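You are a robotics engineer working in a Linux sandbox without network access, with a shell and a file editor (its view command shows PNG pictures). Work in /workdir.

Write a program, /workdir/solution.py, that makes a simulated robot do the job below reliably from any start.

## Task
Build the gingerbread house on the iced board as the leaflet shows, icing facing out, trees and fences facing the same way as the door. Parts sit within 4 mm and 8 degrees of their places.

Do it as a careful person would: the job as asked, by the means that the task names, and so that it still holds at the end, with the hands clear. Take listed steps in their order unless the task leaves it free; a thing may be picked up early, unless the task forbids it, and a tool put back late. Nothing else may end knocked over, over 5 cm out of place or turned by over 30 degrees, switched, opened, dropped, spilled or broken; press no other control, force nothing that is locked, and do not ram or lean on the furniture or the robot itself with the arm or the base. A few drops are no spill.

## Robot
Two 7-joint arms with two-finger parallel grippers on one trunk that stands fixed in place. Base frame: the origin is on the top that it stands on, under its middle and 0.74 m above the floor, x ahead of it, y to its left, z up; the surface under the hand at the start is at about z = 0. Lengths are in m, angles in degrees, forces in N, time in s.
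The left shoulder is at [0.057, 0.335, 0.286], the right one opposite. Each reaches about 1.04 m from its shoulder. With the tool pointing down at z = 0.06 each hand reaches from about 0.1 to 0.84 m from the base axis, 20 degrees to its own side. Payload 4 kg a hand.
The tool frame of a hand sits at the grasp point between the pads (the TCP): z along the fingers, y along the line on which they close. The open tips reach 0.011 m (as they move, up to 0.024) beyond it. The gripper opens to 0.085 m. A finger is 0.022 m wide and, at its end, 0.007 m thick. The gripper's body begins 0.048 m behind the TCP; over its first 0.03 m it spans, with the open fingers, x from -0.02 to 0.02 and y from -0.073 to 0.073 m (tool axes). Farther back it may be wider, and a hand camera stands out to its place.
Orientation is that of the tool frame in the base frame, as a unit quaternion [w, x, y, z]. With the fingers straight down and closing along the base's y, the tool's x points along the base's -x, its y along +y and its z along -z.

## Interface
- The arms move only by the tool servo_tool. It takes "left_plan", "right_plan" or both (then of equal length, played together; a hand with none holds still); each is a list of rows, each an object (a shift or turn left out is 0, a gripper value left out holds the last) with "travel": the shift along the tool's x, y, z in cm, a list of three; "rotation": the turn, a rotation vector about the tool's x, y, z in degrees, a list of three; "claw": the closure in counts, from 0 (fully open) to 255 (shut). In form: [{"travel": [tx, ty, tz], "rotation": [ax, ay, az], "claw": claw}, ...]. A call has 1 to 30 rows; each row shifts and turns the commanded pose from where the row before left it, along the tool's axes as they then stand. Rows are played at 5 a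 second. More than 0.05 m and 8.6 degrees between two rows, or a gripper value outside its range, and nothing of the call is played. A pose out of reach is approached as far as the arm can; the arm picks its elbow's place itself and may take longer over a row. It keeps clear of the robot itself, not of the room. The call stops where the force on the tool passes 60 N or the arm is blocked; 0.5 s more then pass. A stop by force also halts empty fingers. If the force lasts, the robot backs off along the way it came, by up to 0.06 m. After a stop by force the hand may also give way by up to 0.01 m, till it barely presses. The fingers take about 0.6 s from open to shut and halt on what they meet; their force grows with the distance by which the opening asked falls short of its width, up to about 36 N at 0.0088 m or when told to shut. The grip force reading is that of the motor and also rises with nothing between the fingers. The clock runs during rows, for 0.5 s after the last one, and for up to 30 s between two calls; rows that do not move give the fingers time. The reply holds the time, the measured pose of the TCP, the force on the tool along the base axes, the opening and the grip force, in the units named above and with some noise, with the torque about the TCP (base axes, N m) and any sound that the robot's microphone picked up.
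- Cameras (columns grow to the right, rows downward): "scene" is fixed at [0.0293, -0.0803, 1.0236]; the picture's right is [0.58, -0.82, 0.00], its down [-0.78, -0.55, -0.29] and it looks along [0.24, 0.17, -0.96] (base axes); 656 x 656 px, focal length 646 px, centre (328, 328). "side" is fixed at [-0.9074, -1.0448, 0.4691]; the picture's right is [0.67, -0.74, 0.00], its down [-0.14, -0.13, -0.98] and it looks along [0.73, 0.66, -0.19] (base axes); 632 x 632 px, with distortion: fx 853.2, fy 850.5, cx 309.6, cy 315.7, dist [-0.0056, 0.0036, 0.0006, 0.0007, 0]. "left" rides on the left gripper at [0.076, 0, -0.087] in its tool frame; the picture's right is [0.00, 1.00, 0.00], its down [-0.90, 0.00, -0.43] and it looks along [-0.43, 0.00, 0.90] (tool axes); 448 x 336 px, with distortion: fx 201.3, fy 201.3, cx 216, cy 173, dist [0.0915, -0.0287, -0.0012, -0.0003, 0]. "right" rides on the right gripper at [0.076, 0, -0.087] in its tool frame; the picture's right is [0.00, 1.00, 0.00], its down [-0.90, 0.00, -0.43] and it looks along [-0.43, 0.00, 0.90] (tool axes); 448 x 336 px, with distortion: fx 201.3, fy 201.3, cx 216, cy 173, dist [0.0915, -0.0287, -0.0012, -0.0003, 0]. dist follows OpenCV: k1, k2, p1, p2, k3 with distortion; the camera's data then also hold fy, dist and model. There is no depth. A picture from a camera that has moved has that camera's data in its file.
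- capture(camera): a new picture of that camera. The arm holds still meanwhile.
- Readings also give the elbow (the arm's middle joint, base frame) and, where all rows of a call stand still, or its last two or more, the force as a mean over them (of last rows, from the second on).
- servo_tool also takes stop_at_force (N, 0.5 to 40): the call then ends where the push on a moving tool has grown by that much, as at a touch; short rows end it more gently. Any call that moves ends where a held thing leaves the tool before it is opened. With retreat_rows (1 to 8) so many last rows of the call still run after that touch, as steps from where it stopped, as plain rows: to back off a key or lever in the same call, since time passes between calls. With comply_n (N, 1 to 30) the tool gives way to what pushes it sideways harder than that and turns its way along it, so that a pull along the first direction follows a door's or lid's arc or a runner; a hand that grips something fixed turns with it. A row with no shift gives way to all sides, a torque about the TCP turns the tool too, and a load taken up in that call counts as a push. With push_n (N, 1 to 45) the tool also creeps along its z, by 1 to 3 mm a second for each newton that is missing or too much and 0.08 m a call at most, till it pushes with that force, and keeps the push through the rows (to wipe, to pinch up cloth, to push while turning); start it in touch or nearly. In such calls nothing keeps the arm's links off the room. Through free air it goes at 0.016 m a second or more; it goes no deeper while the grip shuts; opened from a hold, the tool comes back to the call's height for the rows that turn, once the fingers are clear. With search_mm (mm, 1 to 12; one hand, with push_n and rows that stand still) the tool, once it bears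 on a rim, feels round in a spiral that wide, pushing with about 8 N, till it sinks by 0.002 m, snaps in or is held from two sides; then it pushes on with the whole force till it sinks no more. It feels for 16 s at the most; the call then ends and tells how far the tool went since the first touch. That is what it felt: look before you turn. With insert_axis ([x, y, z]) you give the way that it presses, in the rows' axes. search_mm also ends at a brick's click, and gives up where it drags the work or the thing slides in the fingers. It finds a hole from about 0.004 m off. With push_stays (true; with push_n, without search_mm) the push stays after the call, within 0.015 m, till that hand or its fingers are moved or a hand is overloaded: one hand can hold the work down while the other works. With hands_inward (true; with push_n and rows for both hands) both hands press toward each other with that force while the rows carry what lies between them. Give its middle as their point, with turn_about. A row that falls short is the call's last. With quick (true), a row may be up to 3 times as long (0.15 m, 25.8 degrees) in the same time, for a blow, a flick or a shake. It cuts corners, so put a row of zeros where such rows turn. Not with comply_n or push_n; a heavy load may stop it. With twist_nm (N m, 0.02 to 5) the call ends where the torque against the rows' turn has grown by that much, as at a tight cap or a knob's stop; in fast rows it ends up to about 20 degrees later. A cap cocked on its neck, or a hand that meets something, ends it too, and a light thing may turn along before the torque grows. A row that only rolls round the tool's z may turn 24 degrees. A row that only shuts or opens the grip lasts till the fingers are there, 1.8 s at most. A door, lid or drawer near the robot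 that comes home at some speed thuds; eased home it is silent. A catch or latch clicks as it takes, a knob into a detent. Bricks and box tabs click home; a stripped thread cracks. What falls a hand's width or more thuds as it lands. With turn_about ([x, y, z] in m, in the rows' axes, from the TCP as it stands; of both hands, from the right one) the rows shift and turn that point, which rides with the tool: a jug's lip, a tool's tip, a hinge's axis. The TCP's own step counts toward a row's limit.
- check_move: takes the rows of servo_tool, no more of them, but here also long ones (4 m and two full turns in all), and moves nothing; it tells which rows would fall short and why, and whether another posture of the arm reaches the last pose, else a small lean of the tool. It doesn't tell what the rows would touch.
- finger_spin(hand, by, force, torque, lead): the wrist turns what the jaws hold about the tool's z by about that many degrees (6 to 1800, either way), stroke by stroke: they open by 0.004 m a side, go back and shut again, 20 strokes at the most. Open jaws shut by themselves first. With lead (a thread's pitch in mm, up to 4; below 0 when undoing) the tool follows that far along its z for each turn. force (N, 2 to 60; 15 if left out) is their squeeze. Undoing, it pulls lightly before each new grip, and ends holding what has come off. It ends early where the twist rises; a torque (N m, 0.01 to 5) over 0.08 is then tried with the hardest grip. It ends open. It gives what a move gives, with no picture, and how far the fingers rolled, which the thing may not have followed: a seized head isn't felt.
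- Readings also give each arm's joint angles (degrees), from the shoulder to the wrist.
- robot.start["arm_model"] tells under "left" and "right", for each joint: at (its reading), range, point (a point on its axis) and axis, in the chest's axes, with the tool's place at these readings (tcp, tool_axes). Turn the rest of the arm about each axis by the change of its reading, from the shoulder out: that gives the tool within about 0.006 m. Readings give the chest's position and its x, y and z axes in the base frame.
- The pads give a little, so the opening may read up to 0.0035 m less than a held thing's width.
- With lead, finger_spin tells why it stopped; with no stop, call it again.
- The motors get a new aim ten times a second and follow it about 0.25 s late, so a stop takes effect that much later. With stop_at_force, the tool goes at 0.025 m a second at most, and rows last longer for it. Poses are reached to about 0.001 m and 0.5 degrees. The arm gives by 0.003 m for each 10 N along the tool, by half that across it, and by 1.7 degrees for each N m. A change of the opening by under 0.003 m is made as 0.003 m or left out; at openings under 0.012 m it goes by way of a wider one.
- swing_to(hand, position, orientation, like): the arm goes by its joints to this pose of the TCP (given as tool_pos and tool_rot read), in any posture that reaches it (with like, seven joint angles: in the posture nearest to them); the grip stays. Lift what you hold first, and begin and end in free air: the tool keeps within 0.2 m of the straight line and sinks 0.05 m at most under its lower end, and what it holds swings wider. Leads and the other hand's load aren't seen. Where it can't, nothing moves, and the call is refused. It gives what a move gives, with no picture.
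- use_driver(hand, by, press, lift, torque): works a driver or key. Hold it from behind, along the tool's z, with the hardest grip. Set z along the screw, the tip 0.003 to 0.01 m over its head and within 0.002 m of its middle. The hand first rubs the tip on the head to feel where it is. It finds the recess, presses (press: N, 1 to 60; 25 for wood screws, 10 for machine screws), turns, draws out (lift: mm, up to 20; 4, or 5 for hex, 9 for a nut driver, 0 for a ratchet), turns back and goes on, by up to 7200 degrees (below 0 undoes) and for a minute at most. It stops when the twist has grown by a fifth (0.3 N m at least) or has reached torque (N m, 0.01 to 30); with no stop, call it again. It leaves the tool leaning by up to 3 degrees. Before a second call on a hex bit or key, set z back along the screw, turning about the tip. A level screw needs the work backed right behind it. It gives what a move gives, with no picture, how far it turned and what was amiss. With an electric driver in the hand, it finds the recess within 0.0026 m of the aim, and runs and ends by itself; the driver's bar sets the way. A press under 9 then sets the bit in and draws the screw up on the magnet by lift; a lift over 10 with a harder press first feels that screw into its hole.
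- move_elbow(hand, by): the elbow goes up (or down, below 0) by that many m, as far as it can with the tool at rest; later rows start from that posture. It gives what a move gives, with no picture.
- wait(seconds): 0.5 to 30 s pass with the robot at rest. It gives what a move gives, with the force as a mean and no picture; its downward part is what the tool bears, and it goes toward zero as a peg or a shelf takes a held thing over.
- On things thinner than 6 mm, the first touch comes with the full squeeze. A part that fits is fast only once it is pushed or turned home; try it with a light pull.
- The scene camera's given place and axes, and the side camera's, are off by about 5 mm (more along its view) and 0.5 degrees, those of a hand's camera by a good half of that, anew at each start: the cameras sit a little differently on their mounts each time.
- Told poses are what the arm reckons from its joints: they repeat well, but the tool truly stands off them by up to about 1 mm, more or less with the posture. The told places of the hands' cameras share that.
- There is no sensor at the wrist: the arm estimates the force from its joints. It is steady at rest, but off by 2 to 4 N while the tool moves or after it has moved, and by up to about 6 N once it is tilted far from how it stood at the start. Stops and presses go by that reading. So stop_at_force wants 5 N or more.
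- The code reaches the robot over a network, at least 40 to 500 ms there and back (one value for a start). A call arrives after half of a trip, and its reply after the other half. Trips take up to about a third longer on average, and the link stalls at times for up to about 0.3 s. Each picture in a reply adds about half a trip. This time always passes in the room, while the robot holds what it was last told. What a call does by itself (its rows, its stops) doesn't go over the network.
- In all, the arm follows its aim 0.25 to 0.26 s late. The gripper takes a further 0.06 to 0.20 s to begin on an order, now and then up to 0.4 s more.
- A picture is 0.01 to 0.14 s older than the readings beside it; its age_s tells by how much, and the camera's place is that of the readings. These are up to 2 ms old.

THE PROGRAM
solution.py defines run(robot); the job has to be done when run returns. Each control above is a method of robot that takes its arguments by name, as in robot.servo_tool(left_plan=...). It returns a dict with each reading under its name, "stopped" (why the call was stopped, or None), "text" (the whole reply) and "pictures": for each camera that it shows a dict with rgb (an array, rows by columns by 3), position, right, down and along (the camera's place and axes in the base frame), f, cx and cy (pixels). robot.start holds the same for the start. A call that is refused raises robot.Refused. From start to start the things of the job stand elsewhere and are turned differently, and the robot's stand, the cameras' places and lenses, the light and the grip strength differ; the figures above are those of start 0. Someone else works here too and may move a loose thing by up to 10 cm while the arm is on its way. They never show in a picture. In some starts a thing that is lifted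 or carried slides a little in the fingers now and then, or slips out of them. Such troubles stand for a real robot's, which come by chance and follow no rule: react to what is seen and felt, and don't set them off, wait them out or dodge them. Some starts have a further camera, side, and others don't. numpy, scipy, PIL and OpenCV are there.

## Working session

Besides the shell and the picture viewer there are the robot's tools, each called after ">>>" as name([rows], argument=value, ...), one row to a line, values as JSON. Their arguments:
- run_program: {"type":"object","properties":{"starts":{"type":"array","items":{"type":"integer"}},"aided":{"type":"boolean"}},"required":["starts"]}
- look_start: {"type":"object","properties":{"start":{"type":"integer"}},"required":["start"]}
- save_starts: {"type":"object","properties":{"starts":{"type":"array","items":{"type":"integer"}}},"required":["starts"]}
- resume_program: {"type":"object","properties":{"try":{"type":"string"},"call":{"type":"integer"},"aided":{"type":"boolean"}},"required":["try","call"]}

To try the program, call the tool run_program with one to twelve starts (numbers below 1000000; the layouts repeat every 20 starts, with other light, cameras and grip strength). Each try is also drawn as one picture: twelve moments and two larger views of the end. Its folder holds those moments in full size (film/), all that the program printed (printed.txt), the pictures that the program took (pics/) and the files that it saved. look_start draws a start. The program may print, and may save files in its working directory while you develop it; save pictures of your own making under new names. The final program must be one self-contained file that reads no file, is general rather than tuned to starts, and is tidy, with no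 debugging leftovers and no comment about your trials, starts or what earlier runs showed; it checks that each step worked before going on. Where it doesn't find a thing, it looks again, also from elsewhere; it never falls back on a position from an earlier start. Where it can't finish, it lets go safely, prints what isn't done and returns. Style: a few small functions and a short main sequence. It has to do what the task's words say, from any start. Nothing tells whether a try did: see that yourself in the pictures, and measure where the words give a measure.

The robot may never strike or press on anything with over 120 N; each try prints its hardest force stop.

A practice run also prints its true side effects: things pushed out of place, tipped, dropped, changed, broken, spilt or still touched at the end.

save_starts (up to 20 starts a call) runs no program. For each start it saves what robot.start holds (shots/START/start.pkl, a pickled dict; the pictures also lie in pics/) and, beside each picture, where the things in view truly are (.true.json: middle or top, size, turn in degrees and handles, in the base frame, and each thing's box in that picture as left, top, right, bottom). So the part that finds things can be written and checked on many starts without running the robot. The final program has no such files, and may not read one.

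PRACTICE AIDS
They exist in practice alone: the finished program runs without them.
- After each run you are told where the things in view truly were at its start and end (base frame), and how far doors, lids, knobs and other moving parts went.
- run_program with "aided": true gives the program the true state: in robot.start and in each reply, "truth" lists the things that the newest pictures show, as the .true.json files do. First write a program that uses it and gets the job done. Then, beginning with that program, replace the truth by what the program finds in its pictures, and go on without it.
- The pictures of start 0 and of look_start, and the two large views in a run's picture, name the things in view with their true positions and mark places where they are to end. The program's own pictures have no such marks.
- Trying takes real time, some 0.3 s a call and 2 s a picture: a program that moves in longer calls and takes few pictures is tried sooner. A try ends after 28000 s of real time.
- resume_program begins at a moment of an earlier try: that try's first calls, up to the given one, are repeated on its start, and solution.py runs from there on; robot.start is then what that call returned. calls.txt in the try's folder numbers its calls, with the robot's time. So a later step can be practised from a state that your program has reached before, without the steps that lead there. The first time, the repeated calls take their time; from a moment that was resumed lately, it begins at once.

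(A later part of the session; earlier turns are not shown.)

>>> run_program(starts=[242,226,227,228,229,230,231,232])

```text
start 242: the program ran to its end; ended at 1491 s after 751 calls; force stops 0; side effects: none; picture: runs/092_start242/film.png
truly, at the start (base frame, m): iced board middle [0.228, -0.131, 0.009], turned -97.0 degrees; door gable middle [0.353, 0.076, 0.059], turned -96.0 degrees; window gable middle [0.367, 0.215, 0.059], turned -96.0 degrees; gingerbread wall middle [0.307, 0.221, 0.038], turned -96.0 degrees; biscuit tree middle [0.297, -0.315, 0.041], turned -102.0 degrees; biscuit fence middle [0.233, -0.33, 0.025], turned -102.0 degrees; gingerbread wall middle [0.293, 0.082, 0.038], turned -96.0 degrees; biscuit tree middle [0.282, -0.389, 0.041], turned -102.0 degrees; biscuit fence middle [0.212, -0.428, 0.025], turned -102.0 degrees; red lollipop middle [0.429, -0.382, 0.008], turned 82.0 degrees; roof slab middle [0.157, 0.186, 0.012], turned -88.0 degrees; roof slab middle [0.169, 0.041, 0.012], turned -83.0 degrees; biscuit chimney middle [0.056, -0.204, 0.019], turned 21.0 degrees; gingerbread leaflet middle [0.519, -0.117, 0.133], turned -92.0 degrees; chilled dough log middle [0.315, -0.55, 0.04], turned -90.0 degrees; clear barrel middle [0.315, -0.64, 0.05], turned -90.0 degrees
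truly, at the end (base frame, m): iced board middle [0.228, -0.131, 0.009], turned -97.0 degrees; door gable middle [0.218, -0.13, 0.059], turned -98.0 degrees; window gable middle [0.307, -0.142, 0.059], turned 82.0 degrees; gingerbread wall middle [0.258, -0.177, 0.038], turned -7.0 degrees; biscuit tree middle [0.185, -0.06, 0.041], turned -97.0 degrees; biscuit fence middle [0.142, -0.067, 0.025], turned -97.0 degrees; gingerbread wall middle [0.269, -0.094, 0.038], turned 173.0 degrees; biscuit tree middle [0.168, -0.19, 0.041], turned -97.0 degrees; biscuit fence middle [0.128, -0.17, 0.025], turned -97.0 degrees; red lollipop middle [0.173, -0.15, 0.04], turned 51.0 degrees; roof slab middle [0.259, -0.17, 0.098], turned -98.0 degrees; roof slab middle [0.266, -0.102, 0.098], turned -98.0 degrees; biscuit chimney middle [0.262, -0.136, 0.128], turned 82.0 degrees; piston rod middle [0.175, -0.64, 0.05], turned -90.0 degrees; star disc middle [0.175, -0.568, 0.033], turned -90.0 degrees; clear barrel middle [0.315, -0.64, 0.05], turned -90.0 degrees
The house is built.

start 226: the program ran to its end; ended at 1406 s after 807 calls; force stops 0; side effects: none; picture: runs/092_start226/film.png
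truly, at the start (base frame, m): iced board middle [0.4, -0.019, 0.009], turned -88.0 degrees; door gable middle [0.468, 0.196, 0.059], turned -94.0 degrees; window gable middle [0.478, 0.336, 0.059], turned -94.0 degrees; gingerbread wall middle [0.418, 0.34, 0.038], turned -94.0 degrees; biscuit tree middle [0.39, -0.171, 0.041], turned -83.0 degrees; biscuit fence middle [0.334, -0.206, 0.025], turned -83.0 degrees; gingerbread wall middle [0.408, 0.2, 0.038], turned -94.0 degrees; biscuit tree middle [0.399, -0.246, 0.041], turned -83.0 degrees; biscuit fence middle [0.346, -0.305, 0.025], turned -83.0 degrees; red lollipop middle [0.515, -0.367, 0.008], turned -70.0 degrees; roof slab middle [0.208, 0.293, 0.012], turned 158.0 degrees; roof slab middle [0.275, 0.15, 0.012], turned -93.0 degrees; biscuit chimney middle [0.224, -0.209, 0.019], turned 50.0 degrees; biscuit rack middle [0.443, 0.268, 0.009], turned -94.0 degrees; gingerbread leaflet middle [0.628, 0.01, 0.133], turned -90.0 degrees; biscuit rack middle [0.37, -0.252, 0.009], turned -83.0 degrees
truly, at the end (base frame, m): iced board middle [0.4, -0.019, 0.009], turned -88.0 degrees; door gable middle [0.39, -0.019, 0.059], turned -88.0 degrees; window gable middle [0.481, -0.017, 0.059], turned 92.0 degrees; gingerbread wall middle [0.436, -0.06, 0.038], turned 2.0 degrees; biscuit tree middle [0.346, 0.045, 0.041], turned -88.0 degrees; biscuit fence middle [0.305, 0.03, 0.025], turned -88.0 degrees; gingerbread wall middle [0.433, 0.023, 0.038], turned -178.0 degrees; biscuit tree middle [0.35, -0.087, 0.041], turned -88.0 degrees; biscuit fence middle [0.308, -0.074, 0.025], turned -88.0 degrees; red lollipop middle [0.349, -0.047, 0.04], turned 62.0 degrees; roof slab middle [0.436, -0.052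, 0.098], turned 91.0 degrees; roof slab middle [0.434, 0.016, 0.098], turned -89.0 degrees; biscuit chimney middle [0.436, -0.018, 0.128], turned 91.0 degrees; piston rod middle [0.275, -0.54, 0.05], turned -90.0 degrees; star disc middle [0.275, -0.468, 0.033], turned -90.0 degrees; parts holder middle [0.275, -0.5, 0.016], turned -90.0 degrees
The house is built.

start 227: the program ran to its end; ended at 1389 s after 717 calls; force stops 0; side effects: none; picture: runs/092_start227/film.png
truly, at the start (base frame, m): iced board middle [0.35, 0.03, 0.009], turned -88.0 degrees; door gable middle [0.371, 0.221, 0.059], turned -101.0 degrees; window gable middle [0.399, 0.358, 0.059], turned -101.0 degrees; gingerbread wall middle [0.34, 0.37, 0.038], turned -101.0 degrees; biscuit tree middle [0.389, -0.113, 0.041], turned -84.0 degrees; biscuit fence middle [0.332, -0.147, 0.025], turned -84.0 degrees; gingerbread wall middle [0.313, 0.232, 0.038], turned -101.0 degrees; biscuit tree middle [0.397, -0.188, 0.041], turned -84.0 degrees; biscuit fence middle [0.343, -0.247, 0.025], turned -84.0 degrees; red lollipop middle [0.111, -0.09, 0.008], turned 142.0 degrees; roof slab middle [0.198, 0.38, 0.012], turned -83.0 degrees; roof slab middle [0.062, 0.119, 0.012], turned 96.0 degrees; biscuit chimney middle [0.143, -0.237, 0.019], turned -171.0 degrees; gingerbread leaflet middle [0.579, 0.066, 0.133], turned -91.0 degrees; biscuit rack middle [0.368, -0.194, 0.009], turned -84.0 degrees; biscuit rack middle [0.356, 0.295, 0.009], turned -101.0 degrees
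truly, at the end (base frame, m): iced board middle [0.35, 0.029, 0.009], turned -88.0 degrees; door gable middle [0.339, 0.03, 0.059], turned -88.0 degrees; window gable middle [0.43, 0.031, 0.059], turned 92.0 degrees; gingerbread wall middle [0.386, -0.011, 0.038], turned 2.0 degrees; biscuit tree middle [0.296, 0.094, 0.041], turned -88.0 degrees; biscuit fence middle [0.254, 0.079, 0.025], turned -88.0 degrees; gingerbread wall middle [0.383, 0.072, 0.038], turned -178.0 degrees; biscuit tree middle [0.3, -0.038, 0.041], turned -88.0 degrees; biscuit fence middle [0.257, -0.025, 0.025], turned -88.0 degrees; red lollipop middle [0.298, 0.002, 0.04], turned 62.0 degrees; roof slab middle [0.385, -0.004, 0.098], turned 91.0 degrees; roof slab middle [0.384, 0.065, 0.098], turned -89.0 degrees; biscuit chimney middle [0.385, 0.03, 0.128], turned -89.0 degrees; piston rod middle [0.225, -0.49, 0.05], turned -90.0 degrees; press foot middle [0.315, -0.62, 0.013], turned -90.0 degrees; white piston middle [0.225, -0.73, 0.014], turned -90.0 degrees
The house is built.

start 228: the program ran to its end; ended at 1343 s after 752 calls; force stops 0; side effects: none; picture: runs/092_start228/film.png
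truly, at the start (base frame, m): iced board middle [0.362, -0.119, 0.009], turned -89.0 degrees; door gable middle [0.464, 0.089, 0.059], turned -91.0 degrees; window gable middle [0.466, 0.229, 0.059], turned -91.0 degrees; gingerbread wall middle [0.406, 0.23, 0.038], turned -91.0 degrees; biscuit tree middle [0.415, -0.282, 0.041], turned -90.0 degrees; biscuit fence middle [0.355, -0.31, 0.025], turned -90.0 degrees; gingerbread wall middle [0.404, 0.09, 0.038], turned -91.0 degrees; biscuit tree middle [0.415, -0.358, 0.041], turned -90.0 degrees; biscuit fence middle [0.355, -0.41, 0.025], turned -90.0 degrees; red lollipop middle [0.195, -0.311, 0.008], turned -103.0 degrees; roof slab middle [0.185, 0.227, 0.012], turned -18.0 degrees; roof slab middle [0.134, 0.051, 0.012], turned 63.0 degrees; biscuit chimney middle [0.484, -0.28, 0.019], turned -174.0 degrees; biscuit rack middle [0.435, 0.16, 0.009], turned -91.0 degrees; gingerbread leaflet middle [0.617, -0.173, 0.133], turned -91.0 degrees; biscuit rack middle [0.385, -0.36, 0.009], turned -90.0 degrees
truly, at the end (base frame, m): iced board middle [0.362, -0.119, 0.009], turned -89.0 degrees; door gable middle [0.352, -0.12, 0.059], turned -89.0 degrees; window gable middle [0.442, -0.118, 0.059], turned 92.0 degrees; gingerbread wall middle [0.399, -0.16, 0.038], turned 1.0 degrees; biscuit tree middle [0.309, -0.055, 0.041], turned -89.0 degrees; biscuit fence middle [0.266, -0.069, 0.025], turned -89.0 degrees; gingerbread wall middle [0.396, -0.077, 0.038], turned -179.0 degrees; biscuit tree middle [0.312, -0.187, 0.041], turned -89.0 degrees; biscuit fence middle [0.269, -0.173, 0.025], turned -89.0 degrees; red lollipop middle [0.311, -0.147, 0.04], turned 77.0 degrees; roof slab middle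 [0.399, -0.154, 0.098], turned 91.0 degrees; roof slab middle [0.397, -0.085, 0.098], turned 91.0 degrees; biscuit chimney middle [0.397, -0.119, 0.128], turned 91.0 degrees; piston rod middle [0.275, -0.64, 0.05], turned -90.0 degrees; star disc middle [0.275, -0.568, 0.033], turned -90.0 degrees; parts holder middle [0.275, -0.6, 0.016], turned -90.0 degrees
The house is built.

start 229: the program ran to its end; ended at 1184 s after 672 calls; force stops 0; side effects: none; picture: runs/092_start229/film.png
truly, at the start (base frame, m): iced board middle [0.387, -0.13, 0.009], turned -91.0 degrees; door gable middle [0.483, 0.085, 0.059], turned -89.0 degrees; window gable middle [0.479, 0.225, 0.059], turned -89.0 degrees; gingerbread wall middle [0.419, 0.224, 0.038], turned -89.0 degrees; biscuit tree middle [0.472, -0.303, 0.041], turned -91.0 degrees; biscuit fence middle [0.412, -0.33, 0.025], turned -91.0 degrees; gingerbread wall middle [0.423, 0.084, 0.038], turned -89.0 degrees; biscuit tree middle [0.472, -0.379, 0.041], turned -91.0 degrees; biscuit fence middle [0.411, -0.43, 0.025], turned -91.0 degrees; red lollipop middle [0.196, -0.16, 0.008], turned -175.0 degrees; roof slab middle [0.183, 0.214, 0.012], turned 135.0 degrees; roof slab middle [0.244, 0.025, 0.012], turned -83.0 degrees; biscuit chimney middle [0.128, -0.181, 0.019], turned 90.0 degrees; biscuit rack middle [0.451, 0.154, 0.009], turned -89.0 degrees; biscuit rack middle [0.441, -0.38, 0.009], turned -91.0 degrees; gingerbread leaflet middle [0.629, -0.13, 0.133], turned -90.0 degrees
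truly, at the end (base frame, m): iced board middle [0.387, -0.13, 0.009], turned -91.0 degrees; door gable middle [0.376, -0.129, 0.059], turned -91.0 degrees; window gable middle [0.467, -0.131, 0.059], turned 89.0 degrees; gingerbread wall middle [0.422, -0.172, 0.038], turned -1.0 degrees; biscuit tree middle [0.335, -0.063, 0.041], turned -91.0 degrees; biscuit fence middle [0.294, -0.077, 0.025], turned -91.0 degrees; gingerbread wall middle [0.423, -0.089, 0.038], turned 179.0 degrees; biscuit tree middle [0.334, -0.195, 0.041], turned -91.0 degrees; biscuit fence middle [0.292, -0.18, 0.025], turned -91.0 degrees; red lollipop middle [0.335, -0.155, 0.04], turned 58.0 degrees; roof slab middle [0.422, -0.165, 0.098], turned -91.0 degrees; roof slab middle [0.423, -0.096, 0.098], turned -91.0 degrees; biscuit chimney middle [0.422, -0.13, 0.128], turned 89.0 degrees; piston rod middle [0.275, -0.64, 0.05], turned -90.0 degrees; star disc middle [0.275, -0.568, 0.033], turned -90.0 degrees; parts holder middle [0.275, -0.6, 0.016], turned -90.0 degrees
The house is built.

start 230: the program ran to its end; ended at 1449 s after 825 calls; force stops 0; side effects: none; picture: runs/092_start230/film.png
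truly, at the start (base frame, m): iced board middle [0.404, 0.02, 0.009], turned -90.0 degrees; door gable middle [0.453, 0.206, 0.059], turned -91.0 degrees; window gable middle [0.456, 0.346, 0.059], turned -91.0 degrees; gingerbread wall middle [0.396, 0.347, 0.038], turned -91.0 degrees; biscuit tree middle [0.405, -0.135, 0.041], turned -104.0 degrees; biscuit fence middle [0.34, -0.148, 0.025], turned -104.0 degrees; gingerbread wall middle [0.393, 0.207, 0.038], turned -91.0 degrees; biscuit tree middle [0.386, -0.209, 0.041], turned -104.0 degrees; biscuit fence middle [0.315, -0.245, 0.025], turned -104.0 degrees; red lollipop middle [0.35, -0.358, 0.008], turned -11.0 degrees; roof slab middle [0.226, 0.352, 0.012], turned -136.0 degrees; roof slab middle [0.134, 0.179, 0.012], turned -106.0 degrees; biscuit chimney middle [0.475, -0.339, 0.019], turned 5.0 degrees; chilled dough log middle [0.415, -0.4, 0.04], turned -90.0 degrees; gingerbread leaflet middle [0.629, 0.02, 0.133], turned -90.0 degrees; biscuit rack middle [0.424, 0.276, 0.009], turned -91.0 degrees
truly, at the end (base frame, m): iced board middle [0.404, 0.02, 0.009], turned -90.0 degrees; door gable middle [0.393, 0.021, 0.059], turned -90.0 degrees; window gable middle [0.484, 0.02, 0.059], turned 90.0 degrees; gingerbread wall middle [0.439, -0.021, 0.038], turned 0.0 degrees; biscuit tree middle [0.352, 0.086, 0.041], turned -90.0 degrees; biscuit fence middle [0.31, 0.073, 0.025], turned -90.0 degrees; gingerbread wall middle [0.44, 0.062, 0.038], turned -180.0 degrees; biscuit tree middle [0.352, -0.046, 0.041], turned -90.0 degrees; biscuit fence middle [0.31, -0.031, 0.025], turned -90.0 degrees; red lollipop middle [0.352, -0.006, 0.04], turned 61.0 degrees; roof slab middle [0.44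, -0.014, 0.098], turned -91.0 degrees; roof slab middle [0.439, 0.055, 0.098], turned 89.0 degrees; biscuit chimney middle [0.439, 0.02, 0.128], turned 89.0 degrees; piston rod middle [0.275, -0.49, 0.05], turned -90.0 degrees; white piston middle [0.275, -0.73, 0.014], turned -90.0 degrees; press foot middle [0.365, -0.62, 0.013], turned -90.0 degrees
The house is built.

start 231: the program ran to its end; ended at 1270 s after 682 calls; force stops 0; side effects: none; picture: runs/092_start231/film.png
truly, at the start (base frame, m): iced board middle [0.335, 0.025, 0.009], turned -94.0 degrees; door gable middle [0.447, 0.223, 0.059], turned -99.0 degrees; window gable middle [0.468, 0.362, 0.059], turned -99.0 degrees; gingerbread wall middle [0.409, 0.371, 0.038], turned -99.0 degrees; biscuit tree middle [0.329, -0.15, 0.041], turned -87.0 degrees; biscuit fence middle [0.27, -0.181, 0.025], turned -87.0 degrees; gingerbread wall middle [0.387, 0.232, 0.038], turned -99.0 degrees; biscuit tree middle [0.333, -0.225, 0.041], turned -87.0 degrees; biscuit fence middle [0.276, -0.281, 0.025], turned -87.0 degrees; red lollipop middle [0.421, -0.211, 0.008], turned -136.0 degrees; roof slab middle [0.26, 0.366, 0.012], turned 78.0 degrees; roof slab middle [0.238, 0.244, 0.012], turned -113.0 degrees; biscuit chimney middle [0.103, -0.048, 0.019], turned -30.0 degrees; biscuit rack middle [0.428, 0.297, 0.009], turned -99.0 degrees; gingerbread leaflet middle [0.616, 0.04, 0.133], turned -91.0 degrees; biscuit rack middle [0.303, -0.229, 0.009], turned -87.0 degrees
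truly, at the end (base frame, m): iced board middle [0.335, 0.024, 0.009], turned -94.0 degrees; door gable middle [0.325, 0.025, 0.059], turned -94.0 degrees; window gable middle [0.414, 0.019, 0.059], turned 86.0 degrees; gingerbread wall middle [0.366, -0.019, 0.038], turned -4.0 degrees; biscuit tree middle [0.287, 0.093, 0.041], turned -94.0 degrees; biscuit fence middle [0.244, 0.083, 0.025], turned -94.0 degrees; gingerbread wall middle [0.373, 0.064, 0.038], turned 176.0 degrees; biscuit tree middle [0.278, -0.038, 0.041], turned -94.0 degrees; biscuit fence middle [0.237, -0.021, 0.025], turned -94.0 degrees; red lollipop middle [0.281, 0.002, 0.04], turned 57.0 degrees; roof slab middle [0.367, -0.012, 0.098], turned -94.0 degrees; roof slab middle [0.372, 0.056, 0.098], turned -94.0 degrees; biscuit chimney middle [0.369, 0.022, 0.128], turned -94.0 degrees; piston rod middle [0.275, -0.49, 0.05], turned -90.0 degrees; white piston middle [0.275, -0.73, 0.014], turned -90.0 degrees; press foot middle [0.365, -0.62, 0.013], turned -90.0 degrees
The house is built.

start 232: the program ran to its end; ended at 1368 s after 780 calls; force stops 0; side effects: none; picture: runs/092_start232/film.png
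truly, at the start (base frame, m): iced board middle [0.29, 0.116, 0.009], turned -85.0 degrees; door gable middle [0.41, 0.31, 0.059], turned -90.0 degrees; window gable middle [0.41, 0.45, 0.059], turned -90.0 degrees; gingerbread wall middle [0.35, 0.45, 0.038], turned -90.0 degrees; biscuit tree middle [0.295, -0.061, 0.041], turned -100.0 degrees; biscuit fence middle [0.231, -0.079, 0.025], turned -100.0 degrees; gingerbread wall middle [0.35, 0.31, 0.038], turned -90.0 degrees; biscuit tree middle [0.282, -0.136, 0.041], turned -100.0 degrees; biscuit fence middle [0.214, -0.177, 0.025], turned -100.0 degrees; red lollipop middle [0.091, -0.003, 0.008], turned -165.0 degrees; roof slab middle [0.084, 0.474, 0.012], turned 154.0 degrees; roof slab middle [0.251, 0.278, 0.012], turned -85.0 degrees; biscuit chimney middle [0.137, -0.137, 0.019], turned 9.0 degrees; gingerbread leaflet middle [0.553, 0.067, 0.133], turned -90.0 degrees; biscuit rack middle [0.38, 0.38, 0.009], turned -90.0 degrees; biscuit rack middle [0.252, -0.133, 0.009], turned -100.0 degrees
truly, at the end (base frame, m): iced board middle [0.29, 0.116, 0.009], turned -85.0 degrees; door gable middle [0.28, 0.115, 0.059], turned -85.0 degrees; window gable middle [0.37, 0.123, 0.059], turned 95.0 degrees; gingerbread wall middle [0.329, 0.078, 0.038], turned 5.0 degrees; biscuit tree middle [0.233, 0.177, 0.041], turned -85.0 degrees; biscuit fence middle [0.192, 0.16, 0.025], turned -85.0 degrees; gingerbread wall middle [0.321, 0.161, 0.038], turned -175.0 degrees; biscuit tree middle [0.245, 0.045, 0.041], turned -85.0 degrees; biscuit fence middle [0.201, 0.056, 0.025], turned -85.0 degrees; red lollipop middle [0.241, 0.085, 0.04], turned 69.0 degrees; roof slab middle [0.328, 0.085,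 0.098], turned -85.0 degrees; roof slab middle [0.323, 0.153, 0.098], turned -85.0 degrees; biscuit chimney middle [0.325, 0.119, 0.128], turned 95.0 degrees; white piston middle [0.225, -0.63, 0.014], turned -90.0 degrees; press foot middle [0.315, -0.52, 0.013], turned -90.0 degrees; black cross handle middle [0.395, -0.68, 0.008], turned -90.0 degrees
The house is built.
```

```bash
cd /workdir/dev; cat mk.py chk.py; python mk.py > ends/092.txt <<'E'
242: 228 -131 9 -97, 218 -130 59 -98, 307 -142 59 82, 258 -177 38 -7, 185 -60 41 -97, 142 -67 25 -97, 269 -94 38 173, 168 -190 41 -97, 128 -170 25 -97, 173 -150 40 51, 259 -170 98 -98, 266 -102 98 -98, 262 -136 128 82
226: 400 -19 9 -88, 390 -19 59 -88, 481 -17 59 92, 436 -60 38 2, 346 45 41 -88, 305 30 25 -88, 433 23 38 -178, 350 -87 41 -88, 308 -74 25 -88, 349 -47 40 62, 436 -52 98 91, 434 16 98 -89, 436 -18 128 91
227: 350 29 9 -88, 339 30 59 -88, 430 31 59 92, 386 -11 38 2, 296 94 41 -88, 254 79 25 -88, 383 72 38 -178, 300 -38 41 -88, 257 -25 25 -88, 298 2 40 62, 385 -4 98 91, 384 65 98 -89, 385 30 128 -89
228: 362 -119 9 -89, 352 -120 59 -89, 442 -118 59 92, 399 -160 38 1, 309 -55 41 -89, 266 -69 25 -89, 396 -77 38 -179, 312 -187 41 -89, 269 -173 25 -89, 311 -147 40 77, 399 -154 98 91, 397 -85 98 91, 397 -119 128 91
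229: 387 -130 9 -91, 376 -129 59 -91, 467 -131 59 89, 422 -172 38 -1, 335 -63 41 -91, 294 -77 25 -91, 423 -89 38 179, 334 -195 41 -91, 292 -180 25 -91, 335 -155 40 58, 422 -165 98 -91, 423 -96 98 -91, 422 -130 128 89
230: 404 20 9 -90, 393 21 59 -90, 484 20 59 90, 439 -21 38 0, 352 86 41 -90, 310 73 25 -90, 440 62 38 -180, 352 -46 41 -90, 310 -31 25 -90, 352 -6 40 61, 440 -14 98 -91, 439 55 98 89, 439 20 128 89
231: 335 24 9 -94, 325 25 59 -94, 414 19 59 86, 366 -19 38 -4, 287 93 41 -94, 244 83 25 -94, 373 64 38 176, 278 -38 41 -94, 237 -21 25 -94, 281 2 40 57, 367 -12 98 -94, 372 56 98 -94, 369 22 128 -94
232: 290 116 9 -85, 280 115 59 -85, 370 123 59 95, 329 78 38 5, 233 177 41 -85, 192 160 25 -85, 321 161 38 -175, 245 45 41 -85, 201 56 25 -85, 241 85 40 69, 328 85 98 -85, 323 153 98 -85, 325 119 128 95
E
python chk.py ends/092.txt
```

```text
import sys
N=['iced board','door gable','window gable','gingerbread wall','biscuit tree','biscuit fence','gingerbread wall','biscuit tree','biscuit fence','red lollipop','roof slab','roof slab','biscuit chimney']
for l in sys.stdin:
    if l.strip():
        tag,rest=l.split(':'); P=[list(map(float,p.split())) for p in rest.split(',')]; assert len(P)==13
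        print(tag,'; '.join('%s middle %s, turned %.1f degrees'%(n,[v/1000 for v in p[:3]],p[3]) for n,p in zip(N,P)))
import re,sys,numpy as np
SE={'door gable':[(0,-10,59,0)],'window gable':[(0,80,59,180)],'gingerbread wall':[(41.5,35,38,90),(-41.5,35,38,-90)],
'biscuit tree':[(66,-52,41,0),(-66,-52,41,0)],'biscuit fence':[(52,-94,25,0),(-52,-94,25,0)],'red lollipop':[(26,-52,40,None)],
'roof slab':[(34.5,35,98,'h'),(-34.5,35,98,'h')],'biscuit chimney':[(0,35,128,'h')]}
for line in open(sys.argv[1]):
    if not line.strip(): continue
    tag,rest=line.split(' ',1)
    it=[(n.strip(),np.array(eval(p))*1000,float(t)) for n,p,t in re.findall(r'([a-z ]+) middle (\[.*?\]), turned (-?[\d.]+)',rest)]
    _,b,bt=[i for i in it if i[0]=='iced board'][0]
    a=np.radians(bt);R=np.array([[np.cos(a),-np.sin(a)],[np.sin(a),np.cos(a)]])
    out=[]
    for n,p,t in it:
        if n not in SE: continue
        q=np.r_[R.T@(p[:2]-b[:2]),p[2]]
        s=min(SE[n],key=lambda s:np.linalg.norm(q-s[:3]))
        d=np.linalg.norm(q-np.array(s[:3],float))
        e=0 if s[3] is None else ((t-bt+90)%180-90 if s[3]=='h' else (t-bt-s[3]+180)%360-180)
        out.append((d,abs(e),n))
    print(tag,len(out),'pieces; worst %.1f mm (%s), worst %.0f deg'%(max(out)[0],max(out)[2],max(o[1] for o in out)))
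242 12 pieces; worst 1.4 mm (roof slab), worst 1 deg
226 12 pieces; worst 1.3 mm (window gable), worst 1 deg
227 12 pieces; worst 1.7 mm (door gable), worst 1 deg
228 12 pieces; worst 1.8 mm (roof slab), worst 1 deg
229 12 pieces; worst 1.3 mm (door gable), worst 0 deg
230 12 pieces; worst 1.4 mm (door gable), worst 1 deg
231 12 pieces; worst 1.3 mm (gingerbread wall), worst 0 deg
232 12 pieces; worst 1.3 mm (biscuit tree), worst 0 deg
```

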